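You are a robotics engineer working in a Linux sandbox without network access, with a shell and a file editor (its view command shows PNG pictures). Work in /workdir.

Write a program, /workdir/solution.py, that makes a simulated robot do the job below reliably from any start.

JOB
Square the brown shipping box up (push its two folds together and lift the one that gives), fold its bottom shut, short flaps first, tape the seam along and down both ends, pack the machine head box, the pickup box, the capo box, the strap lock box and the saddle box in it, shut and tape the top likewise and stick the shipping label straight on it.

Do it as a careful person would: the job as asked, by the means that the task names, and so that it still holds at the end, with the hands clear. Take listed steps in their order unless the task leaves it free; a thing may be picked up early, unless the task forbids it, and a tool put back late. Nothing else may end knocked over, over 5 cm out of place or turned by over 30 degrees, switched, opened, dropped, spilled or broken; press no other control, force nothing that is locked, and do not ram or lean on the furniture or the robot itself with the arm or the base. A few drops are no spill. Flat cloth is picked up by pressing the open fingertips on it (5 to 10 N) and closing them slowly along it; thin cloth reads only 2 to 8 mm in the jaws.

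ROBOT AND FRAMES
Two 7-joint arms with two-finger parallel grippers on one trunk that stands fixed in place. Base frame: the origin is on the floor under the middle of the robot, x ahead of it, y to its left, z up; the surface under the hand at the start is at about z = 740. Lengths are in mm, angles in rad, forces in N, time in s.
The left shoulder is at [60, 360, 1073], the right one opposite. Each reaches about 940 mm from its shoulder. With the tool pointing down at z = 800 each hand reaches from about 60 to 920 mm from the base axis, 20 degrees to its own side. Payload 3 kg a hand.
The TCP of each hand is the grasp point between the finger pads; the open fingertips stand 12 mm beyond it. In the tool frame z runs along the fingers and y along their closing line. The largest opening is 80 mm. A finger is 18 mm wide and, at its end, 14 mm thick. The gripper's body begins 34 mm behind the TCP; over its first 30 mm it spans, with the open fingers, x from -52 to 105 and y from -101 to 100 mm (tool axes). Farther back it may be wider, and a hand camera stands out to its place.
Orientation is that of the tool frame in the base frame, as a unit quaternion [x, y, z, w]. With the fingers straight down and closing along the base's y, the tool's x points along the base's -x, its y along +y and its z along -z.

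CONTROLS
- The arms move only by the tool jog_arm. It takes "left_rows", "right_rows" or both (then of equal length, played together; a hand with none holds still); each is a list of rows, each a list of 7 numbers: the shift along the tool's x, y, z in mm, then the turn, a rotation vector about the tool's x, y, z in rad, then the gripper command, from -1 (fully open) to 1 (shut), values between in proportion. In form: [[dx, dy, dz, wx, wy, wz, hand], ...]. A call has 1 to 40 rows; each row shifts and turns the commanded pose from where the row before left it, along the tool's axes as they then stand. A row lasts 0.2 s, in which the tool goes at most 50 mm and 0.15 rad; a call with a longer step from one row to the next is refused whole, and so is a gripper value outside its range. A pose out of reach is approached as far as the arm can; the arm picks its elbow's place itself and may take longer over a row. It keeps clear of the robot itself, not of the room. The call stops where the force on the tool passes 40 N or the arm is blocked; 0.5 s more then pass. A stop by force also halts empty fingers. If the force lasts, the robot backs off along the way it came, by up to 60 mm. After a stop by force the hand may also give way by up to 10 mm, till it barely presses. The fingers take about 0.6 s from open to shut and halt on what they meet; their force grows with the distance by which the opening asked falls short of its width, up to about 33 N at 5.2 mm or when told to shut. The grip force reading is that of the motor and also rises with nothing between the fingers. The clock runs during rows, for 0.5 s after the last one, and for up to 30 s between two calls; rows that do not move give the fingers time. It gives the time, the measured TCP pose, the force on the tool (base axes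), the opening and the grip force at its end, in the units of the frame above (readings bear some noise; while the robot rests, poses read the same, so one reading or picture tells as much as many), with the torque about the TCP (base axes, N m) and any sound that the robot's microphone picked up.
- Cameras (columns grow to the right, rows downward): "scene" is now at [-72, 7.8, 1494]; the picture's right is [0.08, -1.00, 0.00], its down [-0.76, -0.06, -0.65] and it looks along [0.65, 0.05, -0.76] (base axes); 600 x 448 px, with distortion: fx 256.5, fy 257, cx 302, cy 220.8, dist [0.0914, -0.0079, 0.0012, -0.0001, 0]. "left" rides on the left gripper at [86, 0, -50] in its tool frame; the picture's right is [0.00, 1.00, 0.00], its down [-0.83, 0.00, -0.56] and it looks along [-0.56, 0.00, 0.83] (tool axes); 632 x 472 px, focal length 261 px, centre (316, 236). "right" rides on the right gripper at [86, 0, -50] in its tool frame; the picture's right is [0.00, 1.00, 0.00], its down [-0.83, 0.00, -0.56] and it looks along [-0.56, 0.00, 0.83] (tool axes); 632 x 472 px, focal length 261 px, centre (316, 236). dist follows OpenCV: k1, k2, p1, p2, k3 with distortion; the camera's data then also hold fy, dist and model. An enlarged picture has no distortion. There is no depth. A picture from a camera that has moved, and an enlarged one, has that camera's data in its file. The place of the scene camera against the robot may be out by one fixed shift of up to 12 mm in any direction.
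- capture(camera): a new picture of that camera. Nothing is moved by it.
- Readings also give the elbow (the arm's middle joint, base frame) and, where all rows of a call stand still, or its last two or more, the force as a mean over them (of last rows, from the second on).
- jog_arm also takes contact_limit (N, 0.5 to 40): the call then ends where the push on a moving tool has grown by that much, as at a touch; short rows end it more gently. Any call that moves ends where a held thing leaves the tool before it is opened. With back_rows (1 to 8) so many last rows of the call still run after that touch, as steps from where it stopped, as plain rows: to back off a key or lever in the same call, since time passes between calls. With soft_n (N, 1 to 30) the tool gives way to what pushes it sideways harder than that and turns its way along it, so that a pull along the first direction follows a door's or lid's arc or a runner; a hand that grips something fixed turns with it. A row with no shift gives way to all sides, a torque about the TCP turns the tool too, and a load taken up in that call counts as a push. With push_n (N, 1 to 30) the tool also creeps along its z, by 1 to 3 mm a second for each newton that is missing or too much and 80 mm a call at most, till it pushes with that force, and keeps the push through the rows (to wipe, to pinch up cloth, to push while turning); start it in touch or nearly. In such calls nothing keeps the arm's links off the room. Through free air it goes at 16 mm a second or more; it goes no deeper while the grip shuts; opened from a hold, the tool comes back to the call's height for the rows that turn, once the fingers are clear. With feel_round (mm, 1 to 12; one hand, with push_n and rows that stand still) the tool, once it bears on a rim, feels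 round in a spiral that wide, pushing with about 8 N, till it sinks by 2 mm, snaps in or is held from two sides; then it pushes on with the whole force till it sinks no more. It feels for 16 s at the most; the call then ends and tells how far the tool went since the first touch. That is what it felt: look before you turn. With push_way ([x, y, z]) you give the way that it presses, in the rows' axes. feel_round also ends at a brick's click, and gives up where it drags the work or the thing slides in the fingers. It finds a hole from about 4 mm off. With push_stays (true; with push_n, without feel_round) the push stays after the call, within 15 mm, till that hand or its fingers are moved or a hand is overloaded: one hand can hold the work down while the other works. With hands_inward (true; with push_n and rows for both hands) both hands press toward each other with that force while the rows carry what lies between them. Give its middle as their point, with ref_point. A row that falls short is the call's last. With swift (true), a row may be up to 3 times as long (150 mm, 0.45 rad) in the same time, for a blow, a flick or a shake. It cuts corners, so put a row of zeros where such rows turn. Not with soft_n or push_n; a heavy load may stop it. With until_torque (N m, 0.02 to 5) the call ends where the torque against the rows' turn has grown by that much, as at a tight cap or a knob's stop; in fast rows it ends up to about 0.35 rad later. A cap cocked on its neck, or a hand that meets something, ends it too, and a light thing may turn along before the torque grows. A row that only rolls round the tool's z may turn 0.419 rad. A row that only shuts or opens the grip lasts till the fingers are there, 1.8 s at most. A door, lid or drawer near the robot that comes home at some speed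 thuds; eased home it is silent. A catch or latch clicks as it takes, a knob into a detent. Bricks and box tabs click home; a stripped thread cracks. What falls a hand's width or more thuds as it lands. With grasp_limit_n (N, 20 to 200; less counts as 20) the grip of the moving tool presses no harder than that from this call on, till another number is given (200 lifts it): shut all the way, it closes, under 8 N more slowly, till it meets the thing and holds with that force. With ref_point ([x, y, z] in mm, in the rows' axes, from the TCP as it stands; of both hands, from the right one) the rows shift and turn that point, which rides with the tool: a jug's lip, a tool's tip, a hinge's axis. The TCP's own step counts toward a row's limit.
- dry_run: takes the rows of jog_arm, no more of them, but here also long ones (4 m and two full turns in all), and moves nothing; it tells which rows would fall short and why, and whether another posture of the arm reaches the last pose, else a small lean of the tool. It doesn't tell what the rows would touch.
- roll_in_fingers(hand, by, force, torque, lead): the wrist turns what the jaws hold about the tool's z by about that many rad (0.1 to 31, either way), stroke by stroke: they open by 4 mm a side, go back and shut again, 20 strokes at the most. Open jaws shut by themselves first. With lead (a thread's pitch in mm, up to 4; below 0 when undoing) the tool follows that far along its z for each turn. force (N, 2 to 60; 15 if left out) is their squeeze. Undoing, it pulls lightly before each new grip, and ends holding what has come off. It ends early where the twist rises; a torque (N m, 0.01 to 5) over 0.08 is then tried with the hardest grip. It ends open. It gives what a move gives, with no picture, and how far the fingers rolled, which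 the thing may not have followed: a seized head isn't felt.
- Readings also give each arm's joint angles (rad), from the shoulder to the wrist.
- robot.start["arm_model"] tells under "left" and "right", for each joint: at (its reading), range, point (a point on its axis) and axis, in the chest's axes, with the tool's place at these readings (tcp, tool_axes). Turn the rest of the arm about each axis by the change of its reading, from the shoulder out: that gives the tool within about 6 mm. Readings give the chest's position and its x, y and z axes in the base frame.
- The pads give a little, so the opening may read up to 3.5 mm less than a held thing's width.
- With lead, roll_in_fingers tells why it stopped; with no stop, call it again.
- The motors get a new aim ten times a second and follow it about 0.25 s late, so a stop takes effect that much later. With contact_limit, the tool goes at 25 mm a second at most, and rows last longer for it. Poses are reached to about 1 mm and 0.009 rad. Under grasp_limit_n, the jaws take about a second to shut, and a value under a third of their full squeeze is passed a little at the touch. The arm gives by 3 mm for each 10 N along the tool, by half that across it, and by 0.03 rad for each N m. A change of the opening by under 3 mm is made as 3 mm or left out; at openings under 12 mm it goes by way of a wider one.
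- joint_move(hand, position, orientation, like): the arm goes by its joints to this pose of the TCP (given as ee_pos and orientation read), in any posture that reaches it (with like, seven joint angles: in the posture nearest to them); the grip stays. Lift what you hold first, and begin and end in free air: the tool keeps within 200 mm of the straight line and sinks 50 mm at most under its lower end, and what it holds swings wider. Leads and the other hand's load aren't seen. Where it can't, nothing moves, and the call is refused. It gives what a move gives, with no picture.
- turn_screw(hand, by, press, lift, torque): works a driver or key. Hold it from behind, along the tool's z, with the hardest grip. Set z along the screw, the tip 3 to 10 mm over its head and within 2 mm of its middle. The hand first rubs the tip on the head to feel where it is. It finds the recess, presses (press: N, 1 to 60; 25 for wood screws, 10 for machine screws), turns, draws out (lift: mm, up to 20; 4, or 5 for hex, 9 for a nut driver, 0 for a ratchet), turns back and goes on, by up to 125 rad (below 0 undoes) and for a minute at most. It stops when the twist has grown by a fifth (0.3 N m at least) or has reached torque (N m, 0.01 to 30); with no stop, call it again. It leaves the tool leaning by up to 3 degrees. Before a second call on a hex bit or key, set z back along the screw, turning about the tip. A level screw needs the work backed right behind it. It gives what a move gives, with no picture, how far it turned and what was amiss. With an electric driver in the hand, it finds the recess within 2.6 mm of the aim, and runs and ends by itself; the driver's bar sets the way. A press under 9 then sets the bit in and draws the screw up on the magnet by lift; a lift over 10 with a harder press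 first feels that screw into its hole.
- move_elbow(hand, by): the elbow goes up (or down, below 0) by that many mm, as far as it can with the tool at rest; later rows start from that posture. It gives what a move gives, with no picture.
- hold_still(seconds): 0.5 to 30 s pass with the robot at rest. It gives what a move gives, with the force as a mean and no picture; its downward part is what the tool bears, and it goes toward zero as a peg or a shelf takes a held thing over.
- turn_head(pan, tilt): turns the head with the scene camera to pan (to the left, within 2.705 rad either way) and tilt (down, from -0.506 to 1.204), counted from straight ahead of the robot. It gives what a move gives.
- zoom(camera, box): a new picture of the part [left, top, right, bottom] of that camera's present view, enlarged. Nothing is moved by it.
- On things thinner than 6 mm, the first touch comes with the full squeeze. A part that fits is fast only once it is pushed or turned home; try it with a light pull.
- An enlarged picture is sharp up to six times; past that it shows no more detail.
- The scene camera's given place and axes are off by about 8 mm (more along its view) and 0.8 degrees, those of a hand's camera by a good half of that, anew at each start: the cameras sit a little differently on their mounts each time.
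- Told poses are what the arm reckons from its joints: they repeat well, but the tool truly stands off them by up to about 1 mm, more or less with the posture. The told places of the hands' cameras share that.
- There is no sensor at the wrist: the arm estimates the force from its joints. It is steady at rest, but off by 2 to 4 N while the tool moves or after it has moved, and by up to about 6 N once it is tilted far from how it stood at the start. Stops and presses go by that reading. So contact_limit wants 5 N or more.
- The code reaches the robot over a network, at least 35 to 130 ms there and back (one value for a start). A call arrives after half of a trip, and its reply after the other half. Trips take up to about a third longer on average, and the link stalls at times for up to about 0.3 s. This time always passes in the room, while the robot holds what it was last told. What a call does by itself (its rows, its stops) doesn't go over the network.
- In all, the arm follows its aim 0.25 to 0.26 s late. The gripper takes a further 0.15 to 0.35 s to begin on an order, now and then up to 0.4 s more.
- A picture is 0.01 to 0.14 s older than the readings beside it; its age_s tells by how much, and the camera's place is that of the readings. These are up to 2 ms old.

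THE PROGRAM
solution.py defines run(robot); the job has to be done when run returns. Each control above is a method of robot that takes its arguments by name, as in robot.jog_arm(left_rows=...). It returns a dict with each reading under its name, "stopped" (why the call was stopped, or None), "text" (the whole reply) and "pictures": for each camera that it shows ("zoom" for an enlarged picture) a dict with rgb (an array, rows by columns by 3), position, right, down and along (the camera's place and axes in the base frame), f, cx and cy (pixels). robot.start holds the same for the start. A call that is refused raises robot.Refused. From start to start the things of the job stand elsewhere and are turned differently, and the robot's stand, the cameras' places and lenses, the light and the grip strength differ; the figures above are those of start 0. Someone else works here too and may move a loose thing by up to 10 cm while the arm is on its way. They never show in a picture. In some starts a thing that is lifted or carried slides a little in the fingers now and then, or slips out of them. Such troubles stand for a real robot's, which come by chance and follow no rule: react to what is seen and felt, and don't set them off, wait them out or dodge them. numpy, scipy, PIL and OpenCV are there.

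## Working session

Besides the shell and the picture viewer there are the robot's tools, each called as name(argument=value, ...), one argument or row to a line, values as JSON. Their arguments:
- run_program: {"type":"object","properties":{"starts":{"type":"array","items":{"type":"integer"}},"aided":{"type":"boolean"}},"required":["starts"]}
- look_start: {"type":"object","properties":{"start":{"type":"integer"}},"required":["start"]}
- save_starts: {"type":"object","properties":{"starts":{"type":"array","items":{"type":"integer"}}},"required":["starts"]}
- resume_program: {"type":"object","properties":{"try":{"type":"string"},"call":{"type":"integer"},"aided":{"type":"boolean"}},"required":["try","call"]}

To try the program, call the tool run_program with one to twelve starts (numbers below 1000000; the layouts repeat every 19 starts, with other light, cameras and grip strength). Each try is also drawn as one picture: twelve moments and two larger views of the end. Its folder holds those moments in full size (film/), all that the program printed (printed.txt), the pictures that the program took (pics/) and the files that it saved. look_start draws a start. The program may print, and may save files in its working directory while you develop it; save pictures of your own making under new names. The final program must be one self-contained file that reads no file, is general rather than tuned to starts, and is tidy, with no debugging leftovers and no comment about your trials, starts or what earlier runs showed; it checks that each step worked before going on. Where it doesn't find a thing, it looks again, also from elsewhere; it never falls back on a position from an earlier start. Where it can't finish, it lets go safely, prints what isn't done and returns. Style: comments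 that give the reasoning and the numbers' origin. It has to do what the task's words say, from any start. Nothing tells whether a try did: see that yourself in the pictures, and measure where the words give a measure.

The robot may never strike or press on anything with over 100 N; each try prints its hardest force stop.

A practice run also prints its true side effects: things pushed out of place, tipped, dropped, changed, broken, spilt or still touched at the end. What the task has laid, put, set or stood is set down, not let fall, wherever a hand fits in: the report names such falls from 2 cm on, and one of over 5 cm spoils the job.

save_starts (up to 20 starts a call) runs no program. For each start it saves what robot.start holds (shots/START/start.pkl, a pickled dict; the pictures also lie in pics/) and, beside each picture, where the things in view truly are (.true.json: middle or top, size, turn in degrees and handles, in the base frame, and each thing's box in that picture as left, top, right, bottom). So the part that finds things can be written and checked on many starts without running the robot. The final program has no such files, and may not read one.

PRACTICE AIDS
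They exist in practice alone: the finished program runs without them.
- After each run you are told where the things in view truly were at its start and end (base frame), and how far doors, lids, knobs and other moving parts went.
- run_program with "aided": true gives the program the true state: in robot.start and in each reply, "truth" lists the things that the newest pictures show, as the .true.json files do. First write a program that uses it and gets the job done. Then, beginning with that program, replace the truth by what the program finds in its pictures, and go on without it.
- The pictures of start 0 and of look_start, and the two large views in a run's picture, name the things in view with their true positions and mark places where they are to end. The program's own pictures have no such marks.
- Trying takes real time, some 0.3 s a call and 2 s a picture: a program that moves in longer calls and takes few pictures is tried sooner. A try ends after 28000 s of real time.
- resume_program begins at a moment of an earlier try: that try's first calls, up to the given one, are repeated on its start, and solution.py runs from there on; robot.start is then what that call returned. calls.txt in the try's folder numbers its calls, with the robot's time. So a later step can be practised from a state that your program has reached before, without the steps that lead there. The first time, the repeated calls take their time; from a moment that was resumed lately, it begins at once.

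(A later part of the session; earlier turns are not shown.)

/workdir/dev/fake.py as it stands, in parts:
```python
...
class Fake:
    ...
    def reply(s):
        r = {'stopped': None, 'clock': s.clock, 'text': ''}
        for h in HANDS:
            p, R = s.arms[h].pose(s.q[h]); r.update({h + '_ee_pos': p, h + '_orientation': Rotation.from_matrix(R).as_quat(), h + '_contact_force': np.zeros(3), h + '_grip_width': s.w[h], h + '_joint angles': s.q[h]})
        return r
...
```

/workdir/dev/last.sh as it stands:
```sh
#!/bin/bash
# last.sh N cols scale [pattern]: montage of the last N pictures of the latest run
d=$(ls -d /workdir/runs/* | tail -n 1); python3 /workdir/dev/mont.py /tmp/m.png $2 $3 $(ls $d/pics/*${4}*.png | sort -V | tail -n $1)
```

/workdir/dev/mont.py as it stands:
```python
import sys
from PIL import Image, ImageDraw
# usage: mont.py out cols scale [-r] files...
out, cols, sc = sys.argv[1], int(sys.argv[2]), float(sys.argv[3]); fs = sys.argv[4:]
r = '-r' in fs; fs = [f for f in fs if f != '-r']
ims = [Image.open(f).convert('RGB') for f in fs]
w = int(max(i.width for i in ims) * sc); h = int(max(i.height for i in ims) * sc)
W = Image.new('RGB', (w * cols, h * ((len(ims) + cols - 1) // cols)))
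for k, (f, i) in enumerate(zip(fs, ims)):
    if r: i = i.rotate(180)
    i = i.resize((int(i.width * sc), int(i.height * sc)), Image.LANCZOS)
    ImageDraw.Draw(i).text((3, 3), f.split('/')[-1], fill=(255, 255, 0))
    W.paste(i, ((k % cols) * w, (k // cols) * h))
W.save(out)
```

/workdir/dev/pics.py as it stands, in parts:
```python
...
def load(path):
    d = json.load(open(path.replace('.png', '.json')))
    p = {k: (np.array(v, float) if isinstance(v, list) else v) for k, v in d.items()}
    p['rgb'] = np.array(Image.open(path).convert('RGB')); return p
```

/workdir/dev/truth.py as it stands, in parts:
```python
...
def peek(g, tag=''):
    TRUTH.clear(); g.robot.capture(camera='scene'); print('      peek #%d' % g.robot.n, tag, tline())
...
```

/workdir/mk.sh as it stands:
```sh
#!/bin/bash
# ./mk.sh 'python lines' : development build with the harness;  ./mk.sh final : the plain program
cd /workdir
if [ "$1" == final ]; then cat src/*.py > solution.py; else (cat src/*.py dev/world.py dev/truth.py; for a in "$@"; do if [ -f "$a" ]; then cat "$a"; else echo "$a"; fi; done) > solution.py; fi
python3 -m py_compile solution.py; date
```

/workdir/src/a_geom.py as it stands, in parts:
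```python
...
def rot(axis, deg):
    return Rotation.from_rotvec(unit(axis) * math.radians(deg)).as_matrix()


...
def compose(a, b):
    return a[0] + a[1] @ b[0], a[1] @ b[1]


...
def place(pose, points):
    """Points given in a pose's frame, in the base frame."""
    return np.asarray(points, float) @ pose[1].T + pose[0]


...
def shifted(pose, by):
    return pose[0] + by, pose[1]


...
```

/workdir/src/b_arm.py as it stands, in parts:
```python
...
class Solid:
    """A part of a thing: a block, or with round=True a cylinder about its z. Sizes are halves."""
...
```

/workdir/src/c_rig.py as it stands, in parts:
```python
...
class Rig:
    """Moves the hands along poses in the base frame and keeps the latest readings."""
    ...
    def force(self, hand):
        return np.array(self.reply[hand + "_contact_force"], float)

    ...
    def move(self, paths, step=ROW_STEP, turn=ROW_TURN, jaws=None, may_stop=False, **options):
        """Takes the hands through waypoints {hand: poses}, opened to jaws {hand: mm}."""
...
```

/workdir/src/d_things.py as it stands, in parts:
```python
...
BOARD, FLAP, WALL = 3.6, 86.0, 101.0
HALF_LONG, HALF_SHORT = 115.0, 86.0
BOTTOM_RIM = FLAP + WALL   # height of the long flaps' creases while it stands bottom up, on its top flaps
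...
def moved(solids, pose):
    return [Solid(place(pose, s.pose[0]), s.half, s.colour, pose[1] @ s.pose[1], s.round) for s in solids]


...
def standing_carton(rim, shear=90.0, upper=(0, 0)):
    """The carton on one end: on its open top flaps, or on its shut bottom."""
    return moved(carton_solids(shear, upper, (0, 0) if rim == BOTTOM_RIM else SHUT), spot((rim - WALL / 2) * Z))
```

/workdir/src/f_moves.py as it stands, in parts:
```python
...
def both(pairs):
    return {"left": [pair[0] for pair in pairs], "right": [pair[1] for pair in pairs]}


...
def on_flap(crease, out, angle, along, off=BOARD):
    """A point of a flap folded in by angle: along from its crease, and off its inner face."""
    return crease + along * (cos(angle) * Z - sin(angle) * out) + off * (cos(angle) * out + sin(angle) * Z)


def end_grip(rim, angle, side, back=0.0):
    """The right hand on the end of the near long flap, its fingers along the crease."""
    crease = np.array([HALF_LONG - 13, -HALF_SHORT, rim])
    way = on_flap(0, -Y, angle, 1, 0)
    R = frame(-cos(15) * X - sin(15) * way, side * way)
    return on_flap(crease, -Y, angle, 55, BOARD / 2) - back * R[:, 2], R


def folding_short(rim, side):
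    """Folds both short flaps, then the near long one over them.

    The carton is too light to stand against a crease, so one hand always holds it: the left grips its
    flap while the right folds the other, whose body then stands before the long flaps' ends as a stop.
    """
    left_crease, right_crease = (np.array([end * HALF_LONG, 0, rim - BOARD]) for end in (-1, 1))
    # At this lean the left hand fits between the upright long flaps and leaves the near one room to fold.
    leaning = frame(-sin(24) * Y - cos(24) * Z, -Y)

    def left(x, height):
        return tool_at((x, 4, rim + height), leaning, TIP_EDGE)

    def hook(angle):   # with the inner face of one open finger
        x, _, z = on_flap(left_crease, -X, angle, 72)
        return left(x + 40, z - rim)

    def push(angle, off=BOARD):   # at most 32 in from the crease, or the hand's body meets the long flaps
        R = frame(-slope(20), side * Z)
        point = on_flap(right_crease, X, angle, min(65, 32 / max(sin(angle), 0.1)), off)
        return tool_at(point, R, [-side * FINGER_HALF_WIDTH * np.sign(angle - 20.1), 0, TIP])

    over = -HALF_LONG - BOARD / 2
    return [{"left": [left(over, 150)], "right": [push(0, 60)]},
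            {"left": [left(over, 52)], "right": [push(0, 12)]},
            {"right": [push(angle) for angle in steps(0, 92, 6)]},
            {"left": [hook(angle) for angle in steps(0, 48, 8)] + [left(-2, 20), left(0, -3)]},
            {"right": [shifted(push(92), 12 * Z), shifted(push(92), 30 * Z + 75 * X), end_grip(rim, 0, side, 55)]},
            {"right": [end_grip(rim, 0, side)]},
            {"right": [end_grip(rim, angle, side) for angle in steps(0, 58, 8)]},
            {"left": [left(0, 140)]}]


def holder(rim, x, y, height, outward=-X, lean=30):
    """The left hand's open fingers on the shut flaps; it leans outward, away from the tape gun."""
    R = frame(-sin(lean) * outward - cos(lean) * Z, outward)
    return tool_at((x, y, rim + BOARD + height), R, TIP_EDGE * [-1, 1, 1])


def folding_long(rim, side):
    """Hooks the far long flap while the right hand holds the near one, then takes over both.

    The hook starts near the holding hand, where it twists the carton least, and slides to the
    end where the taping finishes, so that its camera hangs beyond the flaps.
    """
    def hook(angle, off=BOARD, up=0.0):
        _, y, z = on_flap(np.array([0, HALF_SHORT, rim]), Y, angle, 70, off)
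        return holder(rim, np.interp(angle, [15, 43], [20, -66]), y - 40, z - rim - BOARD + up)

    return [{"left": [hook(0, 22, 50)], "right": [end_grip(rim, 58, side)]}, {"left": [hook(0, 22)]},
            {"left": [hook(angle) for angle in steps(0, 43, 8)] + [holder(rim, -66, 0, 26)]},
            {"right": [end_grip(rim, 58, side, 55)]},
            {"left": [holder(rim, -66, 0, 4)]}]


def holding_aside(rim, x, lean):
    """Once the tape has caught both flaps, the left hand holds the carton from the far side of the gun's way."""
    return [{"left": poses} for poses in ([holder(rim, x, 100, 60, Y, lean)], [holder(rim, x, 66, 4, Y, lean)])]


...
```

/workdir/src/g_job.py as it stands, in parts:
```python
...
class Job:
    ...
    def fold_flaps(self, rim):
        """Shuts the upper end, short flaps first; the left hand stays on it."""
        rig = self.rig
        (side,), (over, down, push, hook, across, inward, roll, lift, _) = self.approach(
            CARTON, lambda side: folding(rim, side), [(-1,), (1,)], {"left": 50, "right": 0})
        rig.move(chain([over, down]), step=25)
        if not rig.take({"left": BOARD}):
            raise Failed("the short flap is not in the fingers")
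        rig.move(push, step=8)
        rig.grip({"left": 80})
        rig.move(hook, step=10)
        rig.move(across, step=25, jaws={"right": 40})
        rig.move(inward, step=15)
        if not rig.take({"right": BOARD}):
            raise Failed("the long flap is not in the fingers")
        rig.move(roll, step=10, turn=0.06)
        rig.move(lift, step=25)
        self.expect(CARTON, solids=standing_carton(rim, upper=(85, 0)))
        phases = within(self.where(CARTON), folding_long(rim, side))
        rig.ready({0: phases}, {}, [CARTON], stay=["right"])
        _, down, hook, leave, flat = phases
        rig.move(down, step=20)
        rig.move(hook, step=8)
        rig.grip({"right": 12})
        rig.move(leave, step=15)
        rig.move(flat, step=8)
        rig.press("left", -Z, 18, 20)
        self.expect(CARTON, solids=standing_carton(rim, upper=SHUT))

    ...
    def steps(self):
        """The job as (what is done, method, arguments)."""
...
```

```bash
cd /workdir; cat runs/054_start6/printed.txt; echo; cat runs/053_start6/printed.txt | tail -60; cat /tmp/t.py; ls runs/054_start6 runs/054_start6/*/ | head -60
```

```text
resumed at clock 60.3 saved 60.1
== step 3 at call 38, clock 60, real 0: set it square
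   plan (1, 1) 1.5
    67 #41 key = self.ready({key: within(befo l F[ 0.3 -0.8 -0.6] d[ 0.  -0.2 -0.1] w50.2 | r F[-0.1  0.6  0.1] d[-0.1 -0.2  0. ] w50.5
   look #44 carton moved [0. 0.] 0.0 BOX [467.0, 148.0, 877.0] y-90.0 t90 lw:38.2 rw:38.2
    69 #45 move(chain([over, down]), step=25) l F[ 0.5 -0.9  0.5] d[-0.3  0.5 -0.2] w50.2 | r F[ 0.5 -0.2  0.8] d[-0.6  0.4  0.1] w50.5
    71 #46 move(chain([over, down]), step=25) l F[ 0.4 -0.6  0.3] d[-0.3  0.5 -0.3] w3.3 | r F[ 0.7 -0.1  0.4] d[-0.5  0.3  0.1] w3.3
    78 #47 move(racked, step=20, turn=0.1); p l F[ 0.1 -1.   0. ] d[ 0.7 -0.2  0.3] w3.3 | r F[0.7 0.5 1.6] d[-0.3  0.3  0. ] w3.3
[0.06, -0.07, -0.08] [-0.03, 0.05, -0.09]
    79 #48 grip({"left": 80, "right": 80}); m l F[ 1.  -0.8  0.5] d[ 0.7 -0.1  0.3] w79.9 | r F[-0.3  0.3  0.5] d[-0.4  0.3 -0.1] w79.9
    80 #49 grip({"left": 80, "right": 80}); m l F[ 0.8 -0.4 -0.2] d[ 0.4 -0.   0. ] w79.9 | r F[ 0.6  0.3 -0.9] d[-0.7 -0.  -0.2] w79.9
      peek #50  BOX [434.0, 70.0, 877.0] y-82.0 t90 lw:88.4 rw:88.4
      peek #52  BOX [434.0, 70.0, 877.0] y-82.0 t90 lw:88.4 rw:88.4
   look #55 carton moved [ 0.6 -0.7] 8.0 BOX [434.0, 70.0, 877.0] y-82.0 t90 lw:88.4 rw:88.4
   plan (1, 1) 1.5
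    92 #58 key = self.ready({key: within(befo l F[ 1.4  0.4 -1. ] d[-0.1  0.2  0. ] w50.2 | r F[-0.5  0.4  0.3] d[0.  0.3 0.3] w49.8
   look #61 carton moved [0. 0.] 0.0 BOX [434.0, 70.0, 877.0] y-82.0 t90 lw:88.4 rw:88.4
    94 #62 move(chain([over, down]), step=25) l F[-0.3 -0.4 -0.2] d[-0.   0.2  0.8] w50.2 | r F[-0.3 -0.3  0.6] d[-0.4  0.   0.4] w49.8
    95 #63 move(chain([over, down]), step=25) l F[-0.3 -0.5 -0.5] d[-0.4 -0.  -0.1] w3.3 | r F[-0.2  0.2  0.8] d[-0.1 -0.2  0. ] w3.3
   100 #64 move(racked, step=20, turn=0.1); p l F[-0.3 -0.2 -0.4] d[-0.3 -0.   0.2] w3.3 | r F[ 1.2 -0.3 -1.1] d[0.7 0.1 0.2] w3.3
[-0.1, -0.01, -0.12] [-0.09, 0.07, 0.12]
   103 #65 grip({"left": 80, "right": 80}); m l F[-0.1 -0.1  0.1] d[-0.3 -0.   0.3] w79.9 | r F[ 0.5 -0.5 -0.4] d[0.6 0.  0.2] w79.9
   104 #66 grip({"left": 80, "right": 80}); m l F[ 0.7 -0.7 -0.9] d[-0.6  0.2 -0.1] w79.9 | r F[ 1.1 -1.2  0.3] d[-0.1 -0.6 -0.3] w79.9
      peek #67  BOX [434.0, 52.0, 877.0] y-75.0 t90 lw:93.9 rw:93.9
      peek #69  BOX [434.0, 52.0, 877.0] y-75.0 t90 lw:93.9 rw:93.9
   look #72 carton moved [-1.1 -4. ] 7.0 BOX [434.0, 52.0, 877.0] y-75.0 t90 lw:93.9 rw:93.9
   plan (1, 1) 1.5
   118 #76 key = self.ready({key: within(befo l F[ 0.4 -0.6 -0.5] d[-0.2  0.6  0.5] w50.2 | r F[ 0.3 -0.3 -0.3] d[-0.1  0.3  0. ] w50.2
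   look #79 carton moved [0. 0.] 0.0 BOX [434.0, 52.0, 877.0] y-75.0 t90 lw:93.9 rw:93.9
   120 #80 move(chain([over, down]), step=25) l F[ 1.5  0.  -0.6] d[-0.2  0.3  0.4] w50.2 | r F[0.  0.  0.8] d[0.1 0.1 0.5] w50.2
   122 #81 move(chain([over, down]), step=25) l F[ 1.2 -0.6 -0.3] d[-0.3  0.2  0.3] w3.3 | r F[0.2 0.4 1.1] d[ 0.1  0.3 -0.3] w3.3
   127 #82 move(racked, step=20, turn=0.1); p l F[ 0.2  0.3 -0.2] d[0.1 0.4 0.4] w3.3 | r F[ 0.4 -0.5  1.1] d[-0.1  0.  -0.1] w3.3
[0.0, 0.17, -0.04] [-0.03, -0.07, 0.13]
   130 #83 grip({"left": 80, "right": 80}); m l F[ 0.4  0.1 -0.2] d[-0.5  0.4  0.6] w79.9 | r F[ 1.2 -0.4  0.1] d[0.  0.2 0. ] w79.9
   131 #84 grip({"left": 80, "right": 80}); m l F[ 0.6  0.1 -1.2] d[-0.1  0.4 -0.5] w79.9 | r F[ 0.7 -0.1 -0.7] d[ 0.4 -0.8 -0.4] w79.9
      peek #85  BOX [440.0, 38.0, 877.0] y-70.0 t90 lw:98.6 rw:98.6
      peek #87  BOX [440.0, 38.0, 877.0] y-70.0 t90 lw:98.6 rw:98.6
   look #90 carton moved [ 0.5 -0. ] 5.0 BOX [440.0, 38.0, 877.0] y-70.0 t90 lw:98.6 rw:98.6
      peek #91 end BOX [440.0, 38.0, 877.0] y-70.0 t90 lw:98.6 rw:98.6

resumed at clock 5.2 saved 5.2
== step 1 at call 4, clock 5, real 0: open the flat carton
   plan (0,) 0.6
    17 #9 key = self.ready({key: within(befo l F[-0.2 -0.7 -0.3] d[-0.3  0.3 -0.1] w39.9 | r F[ 1.  -0.1  0. ] d[ 0.3 -0.1 -0.2] w10.2
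   look #12 carton moved [0. 0.] 0.0 BOX [535.0, 171.0, 742.0] y-90.0 t0 lw:2 rw:2
    18 #13 move(chain([over, near]))          l F[ 1.   0.6 -0.2] d[ 0.1  0.2 -0.9] w39.9 | r F[ 0.3 -0.3  0.2] d[0.1 0.2 0. ] w10.2
    21 #14 move(down, contact_limit=12)       l F[0.5 0.4 0.1] d[-0.7  0.1  0.1] w39.9 | r F[0.5 0.4 0.5] d[ 0.1 -0.4 -0.2] w10.2
    31 #16 move(push)                         l F[ 0.7 10.   2.7] d[0.7 3.7 1.2] w39.9 | r F[-1.2 -3.9 10.7] d[ 1.2 -0.2  5.3] w10.2
    36 #17 move(away)                         l F[-0.2 -1.4 -0.5] d[-0.8  0.3 -0.7] w39.9 | r F[ 0.5  0.2 -0.7] d[-0.4  0.5 -0.5] w10.2
   look #20 carton moved [ 6. -1.] 0.0 BOX [534.0, 165.0, 742.0] y-90.0 t0 lw:28.1 rw:28.1
== step 2 at call 20, clock 36, real 48: stand it bottom up
   plan (20, 0, 1) 1.1
    48 #26 key = self.ready({key: within(befo r F[ 0.9  0.1 -3. ] d[-0.2  0.1 -0.4] w60.4
   look #29 carton moved [0. 0.] 0.0 BOX [534.0, 165.0, 742.0] y-90.0 t0 lw:28.1 rw:28.1
    49 #30 move(chain([before, grasp]), step= r F[ 0.1  1.  -2.7] d[ 0.4 -0.1  0.3] w60.4
    51 #31 if not take({"right": BOARD}):     r F[ 0.7  0.5 -3.3] d[ 0.2 -0.3  0.4] w3.3
    57 #32 move(turned, step=20, turn=0.08)   r F[ 0.2 -0.5 -0.5] d[-0.8  0.2  0.8] w3.3
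    58 #33 move(stood, step=5)                r F[ 0.7 -0.6  1.2] d[ 0.5 -0.2  0.7] w3.3
    59 #34 grip({"right": 30})                r F[ 0.  -0.7  0.3] d[ 0.2 -0.2 -0.2] w30.4
    60 #35 move(away)                         r F[ 1.  -0.7 -0.3] d[-0.3 -0.   0.2] w30.4
   look #38 carton moved [  8.7 -12. ] 0.0 BOX [467.0, 148.0, 877.0] y-90.0 t90 lw:38.2 rw:38.2
== step 3 at call 38, clock 60, real 86: set it square
   plan (1, 1) 1.5
    75 #41 key = self.ready({key: within(befo l F[-0.2 -0.4 -0.2] d[-0.4 -0.1 -0.2] w50.2 | r F[-0.4 -0.7 -0.1] d[-0.5  0.1 -0.4] w50.5
   look #44 carton moved [0. 0.] 0.0 BOX [467.0, 148.0, 877.0] y-90.0 t90 lw:38.2 rw:38.2
    77 #45 move(chain([over, down]), step=25) l F[1.5 0.  0. ] d[-0.5 -0.3  0.2] w50.2 | r F[ 1.3  0.1 -0.4] d[ 0.1 -0.   0. ] w50.5
    79 #46 if not take({"left": BOARD, "right l F[1.5 0.3 0.3] d[-0.5 -0.2  0.2] w3.3 | r F[ 1.2 -0.1 -0.2] d[ 0.  -0.1  0.2] w3.3
    86 #47 move(racked, step=20, turn=0.1)    l F[-0.4  0.2 -1.9] d[0.9 0.5 0.3] w3.3 | r F[ 1.8 -1.1  0.1] d[-1.   0.  -0.4] w3.3
    86 #48 move(stood)                        l F[-0.9  0.4 -0.6] d[0.5 0.4 0.3] w3.3 | r F[1.2 0.1 0.9] d[-1.3  0.1  0.1] w3.3
    88 #49 grip({"left": 40, "right": 40})    l F[ 0.   0.  -0.4] d[0.6 0.5 0.2] w40.3 | r F[0.4 0.2 0.3] d[-1.2  0.1  0.1] w40.3
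    89 #50 move(away)                         l F[-0.8 -0.2  0. ] d[ 0.4 -0.5 -0.1] w40.3 | r F[-0.2 -0.8  0.7] d[-1.2 -0.1 -0.2] w40.3
   look #53 carton moved [-0.6 -0.7] -0.2 BOX [469.0, 6.0, 877.0] y-48.0 t90 lw:90.2 rw:90.2
== step 4 at call 53, clock 89, real 152: fold its bottom shut
   plan (-1,) 0.5
    97 #57 key = self.ready({key: within(befo l F[0.2 1.7 0. ] d[ 0.1  0.4 -0.1] w50.5 | r F[ 0.6 -1.   2.6] d[-0.  -0.3 -0.2] w0.0
   look #60 carton moved [0. 0.] 0.0 BOX [469.0, 6.0, 877.0] y-48.0 t90 lw:90.2 rw:90.2
    99 #61 move(chain([over, down]), step=25) l F[-0.7  1.   0.5] d[ 0.3  0.1 -0.4] w50.5 | r F[ 0.8 -0.6  0.9] d[-0.4 -0.2 -0.4] w0.0
      peek #62  BOX [469.0, 6.0, 877.0] y-48.0 t90 lw:90.2 rw:90.2
   101 #63 if not take({"left": BOARD}):      l F[-0.9  0.9  0.5] d[ 0.3  0.2 -0.2] w3.3
   106 #64 move(push, step=8)                 r F[ 0.1 -0.8  2.9] d[ 0.  -0.2 -0.2] w0.0
      peek #65  BOX [501.0, 53.0, 877.0] y-20.0 t90 lw:61.9 rw:61.9
   108 #66 grip({"left": 80})                 l F[-1.4  1.1 -0.3] d[ 0.3  0.2 -0.2] w79.9
   NOTE #67 jog_arm ['stopped in row 22 (left hand): the force on the tool passed its limit at 47 N (the readings are from after the stop); the commanded pose is now the measured one']
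   113 #67 move(hook, step=10)                l F[-2.2  3.4  6.3] d[0. 0. 0.] w79.9
      peek #68  BOX [538.0, 24.0, 878.0] y-7.0 t90 fbf:-5.2 lbf:8.2 lw:44.8 rbf:1.9 rw:44.8
FAILED stopped in row 22 (left hand): the force on the tool passed its limit at 47 N (the readings are from after the stop); the commanded pose is now the measured one
      peek #69 end BOX [538.0, 24.0, 877.0] y-7.0 t90 fbf:-5.2 lbf:8.2 lw:44.8 rbf:1.9 rw:44.8
def set_square(self, rim, beyond):
    rig = self.rig
    for beyond, back in ((134, 110), (150, 110), (160, 110)):
        def plan(*sides):
            def pair(angle, up):
                along = rot(Z, angle) @ X
                return [(end * (HALF_LONG * X + BOARD / 2 * np.cross(along, Z)) + (rim - BOARD + FLAP - 22 + up) * Z, frame(-Z, end * side * along)) for end, side in zip((-1, 1), sides)]
            s = self.shear
            return [both([pair(s, 90)]), both([pair(s, 0)]), both([pair(a, 4) for a in [*steps(s, beyond, 20), *steps(beyond, back, 20)]] + [pair(back, 0)]), both([pair(back, 70)])]
        _, (over, down, racked, away) = self.approach(CARTON, plan, [(1, 1), (1, -1), (-1, 1), (-1, -1)], {"left": 50, "right": 50})
        rig.move(chain([over, down]), step=25); rig.take({"left": BOARD, "right": BOARD})
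        rig.move(racked, step=20, turn=0.1); print(rig.reply['left_torque'], rig.reply['right_torque'])
        rig.grip({"left": 80, "right": 80}); rig.move(away); peek(rig); rig.robot.hold_still(seconds=5); peek(rig)
        self.shear = self.sight.look(CARTON, lambda shear: standing_carton(rim, shear), 100.0)
Job.set_square = set_square
runs/054_start6:
calls.txt
film
film.png
pics
printed.txt
solution.py
step_03.pkl
step_04.pkl

runs/054_start6/film/:
00_0s.png
01_11s.png
02_36s.png
03_48s.png
04_63s.png
05_78s.png
06_86s.png
07_100s.png
08_109s.png
09_116s.png
10_136s.png
11_137s.png

runs/054_start6/pics/:
047_zoom.json
047_zoom.png
052_zoom.json
052_zoom.png
053_zoom.json
053_zoom.png
054_zoom.json
054_zoom.png
062_scene.json
062_scene.png
065_scene.json
065_scene.png
066_zoom.json
066_zoom.png
067_zoom.json
067_zoom.png
068_zoom.json
068_zoom.png
073_zoom.json
073_zoom.png
074_zoom.json
074_zoom.png
075_zoom.json
075_zoom.png
082_scene.json
082_scene.png
085_scene.json
085_scene.png
086_zoom.json
086_zoom.png
087_zoom.json
087_zoom.png
088_zoom.json
088_zoom.png
094_zoom.json
```

```bash
cd /workdir; python3 -c "
import json
for t in json.load(open('shots/6/pics/000_scene.true.json'))['things']: print(t)
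" 2>/dev/null || ls shots/6/pics
```

```text
{'name': 'brown shipping box', 'centre': [535.0, 171.0, 742.0], 'size': [230.0, 101.0, 4.0], 'yaw': -90.0, 'tilt': 0, 'foot_top_z': [740.0, 743.0]}
{'name': 'machine head box', 'centre': [726.0, 376.0, 759.0], 'size': [110.0, 50.0, 38.0], 'yaw': -90.0, 'tilt': 0, 'foot_top_z': [740.0, 778.0], 'box': [233, 193, 258, 206]}
{'name': 'brown shipping box inside', 'top': [490.0, 171.0, 829.0], 'size': [218.0, 160.0], 'yaw': -90.0}
{'name': 'pickup box', 'centre': [411.0, 440.0, 758.0], 'size': [96.0, 48.0, 36.0], 'yaw': -83.0, 'tilt': 0, 'foot_top_z': [740.0, 776.0], 'box': [194, 241, 224, 257]}
{'name': 'capo box', 'centre': [594.0, 447.0, 754.0], 'size': [90.0, 40.0, 28.0], 'yaw': -87.0, 'tilt': 0, 'foot_top_z': [740.0, 768.0], 'box': [212, 212, 235, 223]}
{'name': 'strap lock box', 'centre': [798.0, 248.0, 755.0], 'size': [70.0, 42.0, 30.0], 'yaw': -62.0, 'tilt': 0, 'foot_top_z': [740.0, 770.0], 'box': [266, 186, 282, 198]}
{'name': 'saddle box', 'centre': [821.0, 36.0, 752.0], 'size': [80.0, 44.0, 25.0], 'yaw': -68.0, 'tilt': 0, 'foot_top_z': [740.0, 765.0], 'box': [306, 186, 322, 197]}
{'name': 'shipping label', 'centre': [680.0, -380.0, 815.0], 'size': [92.0, 114.0, 0.0], 'yaw': -90.0, 'tilt': 0, 'foot_top_z': [814.0, 816.0], 'box': [393, 197, 421, 215]}
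{'name': 'brown shipping box back wall', 'centre': [535.0, -1.0, 752.0], 'moves': 'turns', 'axis': [-1.0, 0.0, 0.0], 'pivot': [535.0, -116.0, 750.0], 'now': 178.0, 'shut_open': [90.0, 0.0], 'box': [291, 224, 346, 245]}
{'name': 'red tape gun', 'centre': [548.0, -216.0, 769.0], 'size': [307.0, 125.0, 58.0], 'yaw': 2.0, 'tilt': 0, 'foot_top_z': [740.0, 798.0], 'handles': [[456.0, -237.0, 769.0]], 'box': [352, 204, 383, 265]}
{'name': 'brown shipping box back bottom flap', 'centre': [441.0, -1.0, 752.0], 'handles': [[405.0, -38.0, 752.0]], 'moves': 'turns', 'axis': [0.0, -1.0, 0.0], 'pivot': [484.0, -1.0, 752.0], 'now': 0.0, 'shut_open': [90.0, 0.0], 'box': [289, 241, 346, 263]}
{'name': 'brown shipping box back top flap', 'centre': [629.0, -1.0, 752.0], 'handles': [[665.0, -1.0, 752.0]], 'moves': 'turns', 'axis': [0.0, 1.0, 0.0], 'pivot': [586.0, -1.0, 752.0], 'now': 0.0, 'shut_open': [90.0, 0.0], 'box': [294, 210, 344, 227]}
{'name': 'brown shipping box left bottom flap', 'centre': [445.0, 200.0, 749.0], 'handles': [[409.0, 172.0, 750.0]], 'moves': 'turns', 'axis': [0.0, -1.0, 0.03], 'pivot': [488.0, 200.0, 749.0], 'now': 0.0, 'shut_open': [90.0, 0.0], 'box': [247, 238, 291, 258]}
{'name': 'brown shipping box front bottom flap', 'centre': [441.0, 171.0, 742.0], 'handles': [[405.0, 208.0, 742.0]], 'moves': 'turns', 'axis': [0.0, 1.0, 0.0], 'pivot': [484.0, 171.0, 742.0], 'now': 0.0, 'shut_open': [90.0, 0.0], 'box': [247, 243, 302, 261]}
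{'name': 'brown shipping box left wall', 'centre': [535.0, 200.0, 749.0], 'moves': 'turns', 'axis': [-1.0, 0.0, 0.0], 'pivot': [535.0, 114.0, 750.0], 'now': 2.0, 'shut_open': [90.0, 0.0], 'box': [252, 222, 294, 241]}
{'name': 'brown shipping box front top flap', 'centre': [629.0, 171.0, 742.0], 'handles': [[665.0, 171.0, 742.0]], 'moves': 'turns', 'axis': [0.0, -1.0, 0.0], 'pivot': [586.0, 171.0, 742.0], 'now': 0.0, 'shut_open': [90.0, 0.0]}
```

```bash
cd /workdir; cat > dev/hand.py <<'E'
"""hand-against-carton clearance: from hand import *"""
import sys, glob
for f in sorted(glob.glob('/workdir/src/*.py')): exec(compile(open(f).read(), f, 'exec'))
np.set_printoptions(precision=1, suppress=True, linewidth=170)
def boxpts(x, y, z, d=3):
    P = np.array([(a, b, c) for a in steps(*x, d) for b in steps(*y, d) for c in steps(*z, d)])
    on = np.zeros(len(P), bool)
    for i, r in enumerate((x, y, z)): on |= (np.abs(P[:, i] - r[0]) < 1e-6) | (np.abs(P[:, i] - r[1]) < 1e-6)
    return P[on]
PARTS = {'body': boxpts((-19, 19), (-100, 100), (-110, -34)), 'block': boxpts((-52, -27), (-17, 17), (-82, -45)), 'cam': boxpts((75, 110), (-17, 17), (-81, -47))}
def parts(w):
    return dict(PARTS, fp=boxpts((-9, 9), (w / 2, w / 2 + 14), (-34, 12), 2), fm=boxpts((-9, 9), (-w / 2 - 14, -w / 2), (-34, 12), 2))
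NAMES = ['Lw', 'L', 'Ll', 'Rw', 'R', 'Rl', 'Aw', 'A', 'Al', 'Bw', 'B', 'Bl']
def gaps(pose, w, solids, below=8):
    out = {}
    for n, P in parts(w).items():
        for k, s in zip(NAMES, solids):
            g = s.gaps(place(pose, P)).min()
            if g < below: out[n + '-' + k] = round(float(g), 1)
    return out
def carton(rim, L=0, R=0, A=0, B=0):
    S = standing_carton(rim)
    S[1] = standing_carton(rim, upper=(L, 0))[1]; S[4] = standing_carton(rim, upper=(R, 0))[4]; S[7] = standing_carton(rim, upper=(0, A))[7]; S[10] = standing_carton(rim, upper=(0, B))[10]
    return S
E
cat > /tmp/c.py <<'E'
exec(open('/workdir/dev/hand.py').read())
rim = BOTTOM_RIM
P = folding_short(rim, -1)
g = P[1]['left'][0]; crease = np.array([-HALF_LONG, 0, rim - BOARD])
for a in (0, 10, 15, 20, 25, 30, 40):
    pose = compose((crease, rot(Y, a)), shifted(g, -crease))
    print(a, pose[0], gaps(pose, 3.6, carton(rim, a, 45)))
for p in P[3]['left']: print(gaps(p, 80, carton(rim, 90, 90)))
E
python3 /tmp/c.py
```

```text
0 [-116.8    0.7  253.6] {'body-L': 7.6, 'block-L': 4.2, 'fp-L': -0.0, 'fm-L': -0.0}
10 [-104.6    0.7  252.9] {'body-L': 7.6, 'block-L': 4.2, 'fp-L': -0.0, 'fm-L': -0.0}
15 [-98.6   0.7 251.7] {'body-L': 7.6, 'block-L': 4.2, 'fp-L': -0.0, 'fm-L': -0.0}
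20 [-92.7   0.7 250. ] {'body-L': 7.6, 'block-L': 4.2, 'fp-L': -0.0, 'fm-L': -0.0}
25 [-87.    0.7 247.8] {'body-L': 7.6, 'block-L': 4.2, 'fp-L': -0.0, 'fm-L': -0.0}
30 [-81.4   0.7 245.1] {'body-L': 7.6, 'block-L': 4.2, 'fp-L': -0.0, 'fm-L': -0.0}
40 [-71.2   0.7 238.4] {'body-L': 7.6, 'body-R': -1.8, 'block-L': 4.2, 'block-B': 4.5, 'fp-L': 0.0, 'fm-L': -0.0}
{}
{}
{}
{}
{}
{}
{}
{'block-B': 5.1}
{'block-B': 4.5, 'fp-L': -1.4, 'fm-R': -1.4}
```

```bash
cd /workdir; python3 - <<'E'
import re
p='src/f_moves.py'; s=open(p).read()
s=s.replace('''    The carton is too light to stand against a crease, so one hand always holds it: the left grips its
    flap while the right folds the other, whose body then stands before the long flaps' ends as a stop.
''','''    The carton is too light to stand against a crease, so one hand always holds it: the left grips its
    flap while the right folds the other, whose body then stands before the long flaps' ends as a stop.
    The left flap is first bent a little way in: between the long flaps it keeps the walls from racking.
''')
s=s.replace('''    over = -HALF_LONG - BOARD / 2
    return [{"left": [left(over, 150)], "right": [push(0, 60)]},
            {"left": [left(over, 52)], "right": [push(0, 12)]},
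''','''    held = left(-HALF_LONG - BOARD / 2, 52)
    return [{"left": [shifted(held, 98 * Z)], "right": [push(0, 60)]},
            {"left": [held], "right": [push(0, 12)]},
            {"left": [compose((left_crease, rot(Y, angle)), shifted(held, -left_crease)) for angle in steps(0, 26, 6)]},
''')
s=s.replace('''[hook(angle) for angle in steps(0, 48, 8)] + [left(-2, 20)''','''[hook(angle) for angle in steps(8, 48, 8)] + [left(-2, 20)''')
open(p,'w').write(s)
p='src/g_job.py'; s=open(p).read()
s=s.replace("(over, down, push, hook, across,","(over, down, bend, push, hook, across,")
s=s.replace('''        rig.move(push, step=8)
''','''        rig.move(bend, step=8, turn=0.06)
        rig.move(push, step=8)
''')
open(p,'w').write(s)
E
./mk.sh 'aid()' 'UNTIL=5' 'FROM=(53,4)' 'def before(job,i): PEEK[0]=True'
```

```text
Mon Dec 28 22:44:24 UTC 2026
```

resume_program(
  try="runs/053_start6",
  call=53,
  aided=true,
)

```text
start 6: the program ran to its end; ended at 142 s after 33 calls; force stops 1, the hardest at 44 N; side effects: post carton back bottom is still touched; post carton front bottom is still touched; picture: runs/055_start6/film.png
truly, at the start (base frame, mm): brown shipping box middle [535.0, 171.0, 742.0], turned -90.0 degrees; machine head box middle [726.0, 376.0, 759.0], turned -90.0 degrees; brown shipping box inside top [490.0, 171.0, 829.0], turned -90.0 degrees; pickup box middle [411.0, 440.0, 758.0], turned -83.0 degrees; capo box middle [594.0, 447.0, 754.0], turned -87.0 degrees; strap lock box middle [798.0, 248.0, 755.0], turned -62.0 degrees; saddle box middle [821.0, 36.0, 752.0], turned -68.0 degrees; shipping label middle [680.0, -380.0, 815.0], turned -90.0 degrees; brown shipping box back wall middle [535.0, -1.0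, 752.0], turned to 178.0 degrees (shut 90.0, open 0.0); red tape gun middle [548.0, -216.0, 769.0], turned 2.0 degrees; brown shipping box back bottom flap middle [441.0, -1.0, 752.0], turned to 0.0 degrees (shut 90.0, open 0.0); brown shipping box back top flap middle [629.0, -1.0, 752.0], turned to 0.0 degrees (shut 90.0, open 0.0); brown shipping box left bottom flap middle [445.0, 200.0, 749.0], turned to 0.0 degrees (shut 90.0, open 0.0); brown shipping box front bottom flap middle [441.0, 171.0, 742.0], turned to 0.0 degrees (shut 90.0, open 0.0); brown shipping box left wall middle [535.0, 200.0, 749.0], turned to 2.0 degrees (shut 90.0, open 0.0); brown shipping box front top flap middle [629.0, 171.0, 742.0], turned to 0.0 degrees (shut 90.0, open 0.0)
truly, at the end (base frame, mm): brown shipping box middle [464.0, -23.0, 878.0], turned -34.0 degrees; machine head box middle [726.0, 376.0, 759.0], turned -90.0 degrees; pickup box middle [411.0, 440.0, 758.0], turned -83.0 degrees; capo box middle [594.0, 447.0, 754.0], turned -87.0 degrees; strap lock box middle [798.0, 248.0, 755.0], turned -62.0 degrees; saddle box middle [821.0, 36.0, 752.0], turned -68.0 degrees; shipping label middle [680.0, -380.0, 815.0], turned -90.0 degrees; brown shipping box right bottom flap middle [571.0, 9.0, 925.0], turned to 88.9 degrees (shut 90.0, open 0.0); brown shipping box back bottom flap middle [554.0, 119.0, 971.0], turned to 10.0 degrees (shut 90.0, open 0.0); brown shipping box left bottom flap middle [451.0, 94.0, 927.0], turned to 86.9 degrees (shut 90.0, open 0.0); brown shipping box right wall middle [608.0, -14.0, 878.0], turned to 91.6 degrees (shut 90.0, open 0.0); brown shipping box front bottom flap middle [485.0, 8.0, 951.0], turned to 58.0 degrees (shut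 90.0, open 0.0); brown shipping box back wall middle [559.0, 125.0, 878.0], turned to 88.4 degrees (shut 90.0, open 0.0); brown shipping box left wall middle [415.0, 117.0, 877.0], turned to 91.6 degrees (shut 90.0, open 0.0); brown shipping box right top flap middle [608.0, -14.0, 787.0], turned to 0.7 degrees (shut 90.0, open 0.0); brown shipping box front top flap middle [465.0, -22.0, 783.0], turned to 1.5 degrees (shut 90.0, open 0.0)
truly, parts that move: brown shipping box back wall turns from 90 (shut) to 0 (open) degrees: 178 at the start, 88.4 to 178 on the way, 88.4 at the end; brown shipping box back bottom flap turns from 90 (shut) to 0 (open) degrees: 0 at the start, 0 to 10 on the way, 10 at the end; brown shipping box back top flap turns from 90 (shut) to 0 (open) degrees: 0 at the start, -0.2 to 0 on the way, -0.2 at the end; brown shipping box left bottom flap turns from 90 (shut) to 0 (open) degrees: 0 at the start, 0 to 90.5 on the way, 86.9 at the end; brown shipping box front bottom flap turns from 90 (shut) to 0 (open) degrees: 0 at the start, -0.3 to 58 on the way, 58 at the end; brown shipping box left wall turns from 90 (shut) to 0 (open) degrees: 2 at the start, 2 to 91.6 on the way, 91.6 at the end; brown shipping box front top flap turns from 90 (shut) to 0 (open) degrees: 0 at the start, 0 to 1.5 on the way, 1.5 at the end; brown shipping box right bottom flap turns from 90 (shut) to 0 (open) degrees: -0 at the start, -0.3 to 90.4 on the way, 88.9 at the end
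d[-0.4 -0.2  0.1] w3.3
   105 #64 move(bend, step=8, turn=0.06)      l F[-1.3 -0.4  1.2] d[-0.5 -0.4  0.1] w3.3
      peek #65  BOX [473.0, 6.0, 877.0] y-47.0 t90 lbf:24.6 lw:89.2 rw:89.2
   110 #66 move(push, step=8)                 r F[ 0.6 -1.3  8.8] d[-0.4  0.7  3.1] w0.0
      peek #67  BOX [472.0, 9.0, 878.0] y-46.0 t90 lbf:25.7 lw:88.3 rbf:84.8 rw:88.3
   112 #68 grip({"left": 80})                 l F[-1.1  0.   0. ] d[ 0.3  0.3 -0. ] w79.9 | r F[ 0.5 -1.   7.9] d[-0.5  0.7  2.7] w0.0
   117 #69 move(hook, step=10)                l F[0.  1.5 5.6] d[ 1.2 -0.1  2.2] w79.9
      peek #70  BOX [475.0, 5.0, 877.0] y-47.0 t90 lbf:90 lw:87.8 rbf:90.1 rw:87.8
   119 #71 move(across, step=25, jaws={"right l F[-0.4  2.   4.7] d[ 0.9 -0.4  2. ] w79.9 | r F[ 0.2 -0.6  1.8] d[-0.8 -0.1 -0.7] w39.9
      peek #72  BOX [475.0, 5.0, 877.0] y-47.0 t90 lbf:90.2 lw:87.8 rbf:90.3 rw:87.8
   121 #73 move(inward, step=15)              l F[-0.3  1.1  5.1] d[ 0.9 -0.4  2. ] w79.9 | r F[ 0.4 -0.4  2.6] d[-0.2  0.1 -0.1] w39.9
      peek #74  BOX [475.0, 5.0, 877.0] y-47.0 t90 lbf:90.2 lw:87.8 rbf:90.3 rw:87.8
   122 #75 if not take({"right": BOARD}):     r F[1.5 0.8 3.2] d[0.  0.3 0.1] w3.3
   128 #76 move(roll, step=10, turn=0.06)     r F[ 0.  -1.2  4.2] d[-0.4 -0.8 -0.4] w3.3
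      peek #77  BOX [473.0, 3.0, 877.0] y-48.0 t90 fbf:56.9 lbf:90.5 lw:88.9 rbf:90.4 rw:88.9
   130 #78 move(lift, step=25)                l F[ 1.1  1.3 -0.9] d[ 0.7 -0.1 -0.1] w79.9
      peek #79  BOX [473.0, 3.0, 878.0] y-48.0 t90 fbf:57 lbf:88.5 rbf:87.1 rw:88.9
   plan 0 1.5
   posture off by 0.11
   136 #82 move(down, step=20)                l F[ 1.3  0.1 -0.9] d[-0.4  0.2 -0.1] w79.9 | r F[-0.8 -0.7  4.9] d[-0.4 -0.6 -0.4] w3.3
      peek #83  BOX [473.0, 3.0, 878.0] y-48.0 t90 fbf:57.1 lbf:88.5 lw:88.8 rbf:87.1 rw:88.8
   NOTE #84 jog_arm ['stopped in row 23 (left hand): the force on the tool passed its limit at 44 N (the readings are from after the stop); the commanded pose is now the measured one']
   141 #84 move(hook, step=8)                 l F[2.7 1.5 3.4] d[0. 0. 0.] w79.9 | r F[-0.8 -2.9  4.5] d[-1.9 -1.3 -0.6] w4.3
      peek #85  BOX [464.0, -22.0, 878.0] y-34.0 t90 bbf:9.9 fbf:58 lbf:86.9 lw:91.6 rbf:88.9 rw:91.6
FAILED stopped in row 23 (left hand): the force on the tool passed its limit at 44 N (the readings are from after the stop); the commanded pose is now the measured one
      peek #86 end BOX [464.0, -23.0, 878.0] y-34.0 t90 bbf:10 fbf:58 lbf:86.9 lw:91.6 rbf:88.9 rw:91.6
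```

```bash
cd /workdir; cat old/dev/e12.py; sh dev/last.sh 4 2 1.0 scene
```

```text
def run(robot):
    g = resumed(robot); M, u, v = boxpose(g)
    R0 = g.pose('right'); hinge = M - 86 * v + 927 * Z
    def A(a, back=0):
        T = rot(u, -(a - 58)); p, R = hinge + T @ (R0[0] - hinge), T @ R0[1]
        return p - back * R[:, 2], R
    g.move({'left': [shifted(g.aim['left'], 130 * Z)]}, step=25)
    def B(vv, h): return (M + 35 * u + (vv - 40) * v + (927 + h + 12) * Z, frame(-Z, -u))
    arc = [B(86 + 3.6 * cos(a) - 72 * sin(a), 72 * cos(a) + 3.6 * sin(a)) for a in (0, 10, 20, 30, 43)]
    path = [B(98, 110), B(98, 72)] + arc + [B(40, 4)]
    carton(g, M, u, 950)
    g.ready({'left': path}, touch=['carton'])
    g.move({'left': path[1:2]}, step=20)
    for p in arc: g.move({'left': [p]}, step=6); g.rest(); show(g, 'B')
    g.move({'left': [B(40, 30)]}, step=6); g.rest(); show(g, 'B 30')
    g.grip({'right': 12}); g.move({'right': [A(58, 50)]}, step=15); g.rest(); show(g, 'A free')
    for h in (10, 3.6, 0, -3): g.move({'left': [B(40, h)]}, step=6); g.rest(); show(g, 'hold %d' % h, ['left'])
    M, u, v = boxpose(g, 932)
    H = np.array([456, -237, 769.]); ax = rot(Z, 2) @ X
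    grasp = (H + 45 * ax - 4 * Z, frame(-Z, -ax))
    path = [shifted(grasp, 80 * Z), grasp, shifted(grasp, 250 * Z)]
    g.grip({'right': 50})
    g.ready({'right': path}, touch=['red tape gun'])
    g.move({'right': path[1:2]}); g.grip({'right': 0}); g.move({'right': path[2:]}, step=25); show(g, 'gun', box=False)
    boxpose(g)
```

View /workdir/runs/055_start6/film.png

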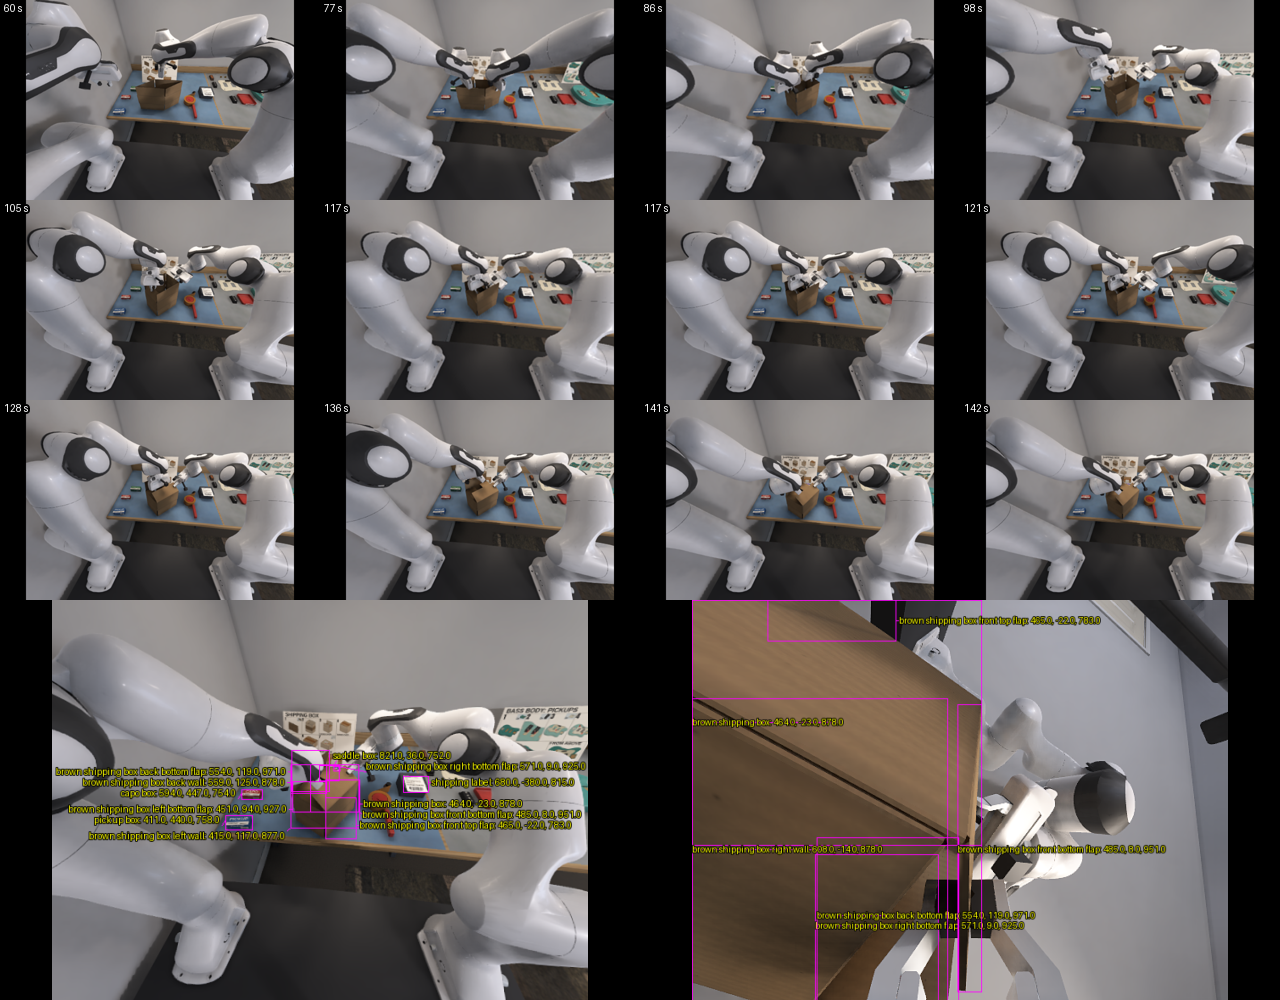

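```bash
cd /workdir; python3 - <<'E'
p='src/f_moves.py'; s=open(p).read()
a=s.index('def folding_long'); b=s.index('def holding_aside')
s=s[:a]+'''def folding_long(rim, side):
    """Hooks the far long flap while the right hand holds the near one, then takes over both.

    The pads bear little twist, so the flap is bent in from close to the holding hand. The hook then
    eases off and slides to the end where the taping finishes, so that its camera hangs beyond the flaps.
    """
    def hook(x, angle, off=BOARD, up=0.0):
        _, y, z = on_flap(np.array([0, HALF_SHORT, rim]), Y, angle, 75, off)
        return holder(rim, x, y - 40, z - rim - BOARD + up)

    return [{"left": [hook(65, 0, 22, 50)], "right": [end_grip(rim, 58, side)]}, {"left": [hook(65, 0, 22)]},
            {"left": [hook(65, angle) for angle in steps(0, 48, 8)]
             + [hook(65, 40), hook(-66, 40), holder(rim, -66, 0, 26)]},
            {"right": [end_grip(rim, 58, side, 55)]},
            {"left": [holder(rim, -66, 0, 4)]}]


'''+s[b:]
open(p,'w').write(s)
E
cat > /tmp/c.py <<'E'
exec(open('/workdir/dev/hand.py').read())
rim = BOTTOM_RIM
P = folding_long(rim, -1); e = P[0]['right'][0]
RH = [Solid((0,0,-72),(19,100,38)), Solid((0,0,-11),(9,16,23)), Solid((92,0,-64),(18,17,17)), Solid((-40,0,-63),(13,17,19))]
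RH = moved(RH, e)
for p, B in zip(P[1]['left'] + P[2]['left'], [0, *steps(0, 48, 8), 40, 40, 58]): print(B, p[0], gaps(p, 80, carton(rim, 88, 88, 58, B)), min(s.gaps(place(p, Q)).min() for s in RH for Q in parts(80).values()).round())
E
python3 /tmp/c.py; python3 dev/fake.py 6 4 -v
```

```text
0 [ 66.8  68.  276.9] {'cam-B': 1.0} 52.0
0.0 [ 66.8  49.6 276.9] {'fp-B': -0.0} 51.0
8.0 [ 66.8  39.1 276.7] {'fp-B': -0.0} 46.0
16.0 [ 66.8  28.8 275. ] {'fp-B': 0.0} 39.0
24.0 [ 66.8  18.8 271.9] {'fp-B': 0.0} 32.0
32.0 [ 66.8   9.3 267.4] {'fp-B': 0.0} 27.0
40.0 [ 66.8   0.5 261.7] {'fp-B': -0.0} 22.0
48.0 [ 66.8  -7.3 254.8] {'cam-A': 4.9, 'fp-B': -0.0} 17.0
40 [ 66.8   0.5 261.7] {'fp-B': -0.0} 22.0
40 [-64.2   0.5 261.7] {'fp-B': -0.0} 140.0
58 [-64.2   0.  231.5] {'fp-B': -1.8, 'fm-A': -1.8} 138.0
L6 [3 W(535,65,-47)n1:0.3] clock 134 cpu 12
```

```bash
cd /workdir; sed -i 's/hook(65, 0, 22, 50)/hook(65, 0, 13, 50)/; s/hook(65, 0, 22)/hook(65, 0, 13)/; s/\[hook(65, angle) for angle in steps(0, 48, 8)\]/[hook(65, angle) for angle in steps(0, 46, 8)]/; s/hook(65, 40), hook(-66, 40)/hook(65, 39), hook(-66, 39)/' src/f_moves.py
cat > /tmp/t.py <<'E'
_tr = Rig.move
def split(g, paths, *a, **k):
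    fr = sys._getframe(1)
    if fr.f_code.co_name == 'fold_flaps' and 'left' in paths and len(paths['left']) == 10:
        P = paths['left']
        for part in (P[:3], P[3:7], P[7:8], P[8:9], P[9:]): _tr(g, {'left': part}, *a, **k); peek(g); print(g.reply['right_torque'], g.force('right'))
        return
    return _tr(g, paths, *a, **k)
Rig.move = split
def before(job,i): PEEK[0]=i==5
E
./mk.sh 'aid()' 'UNTIL=5' 'FROM=(53,4)' /tmp/t.py
```

```text
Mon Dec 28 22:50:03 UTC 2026
```

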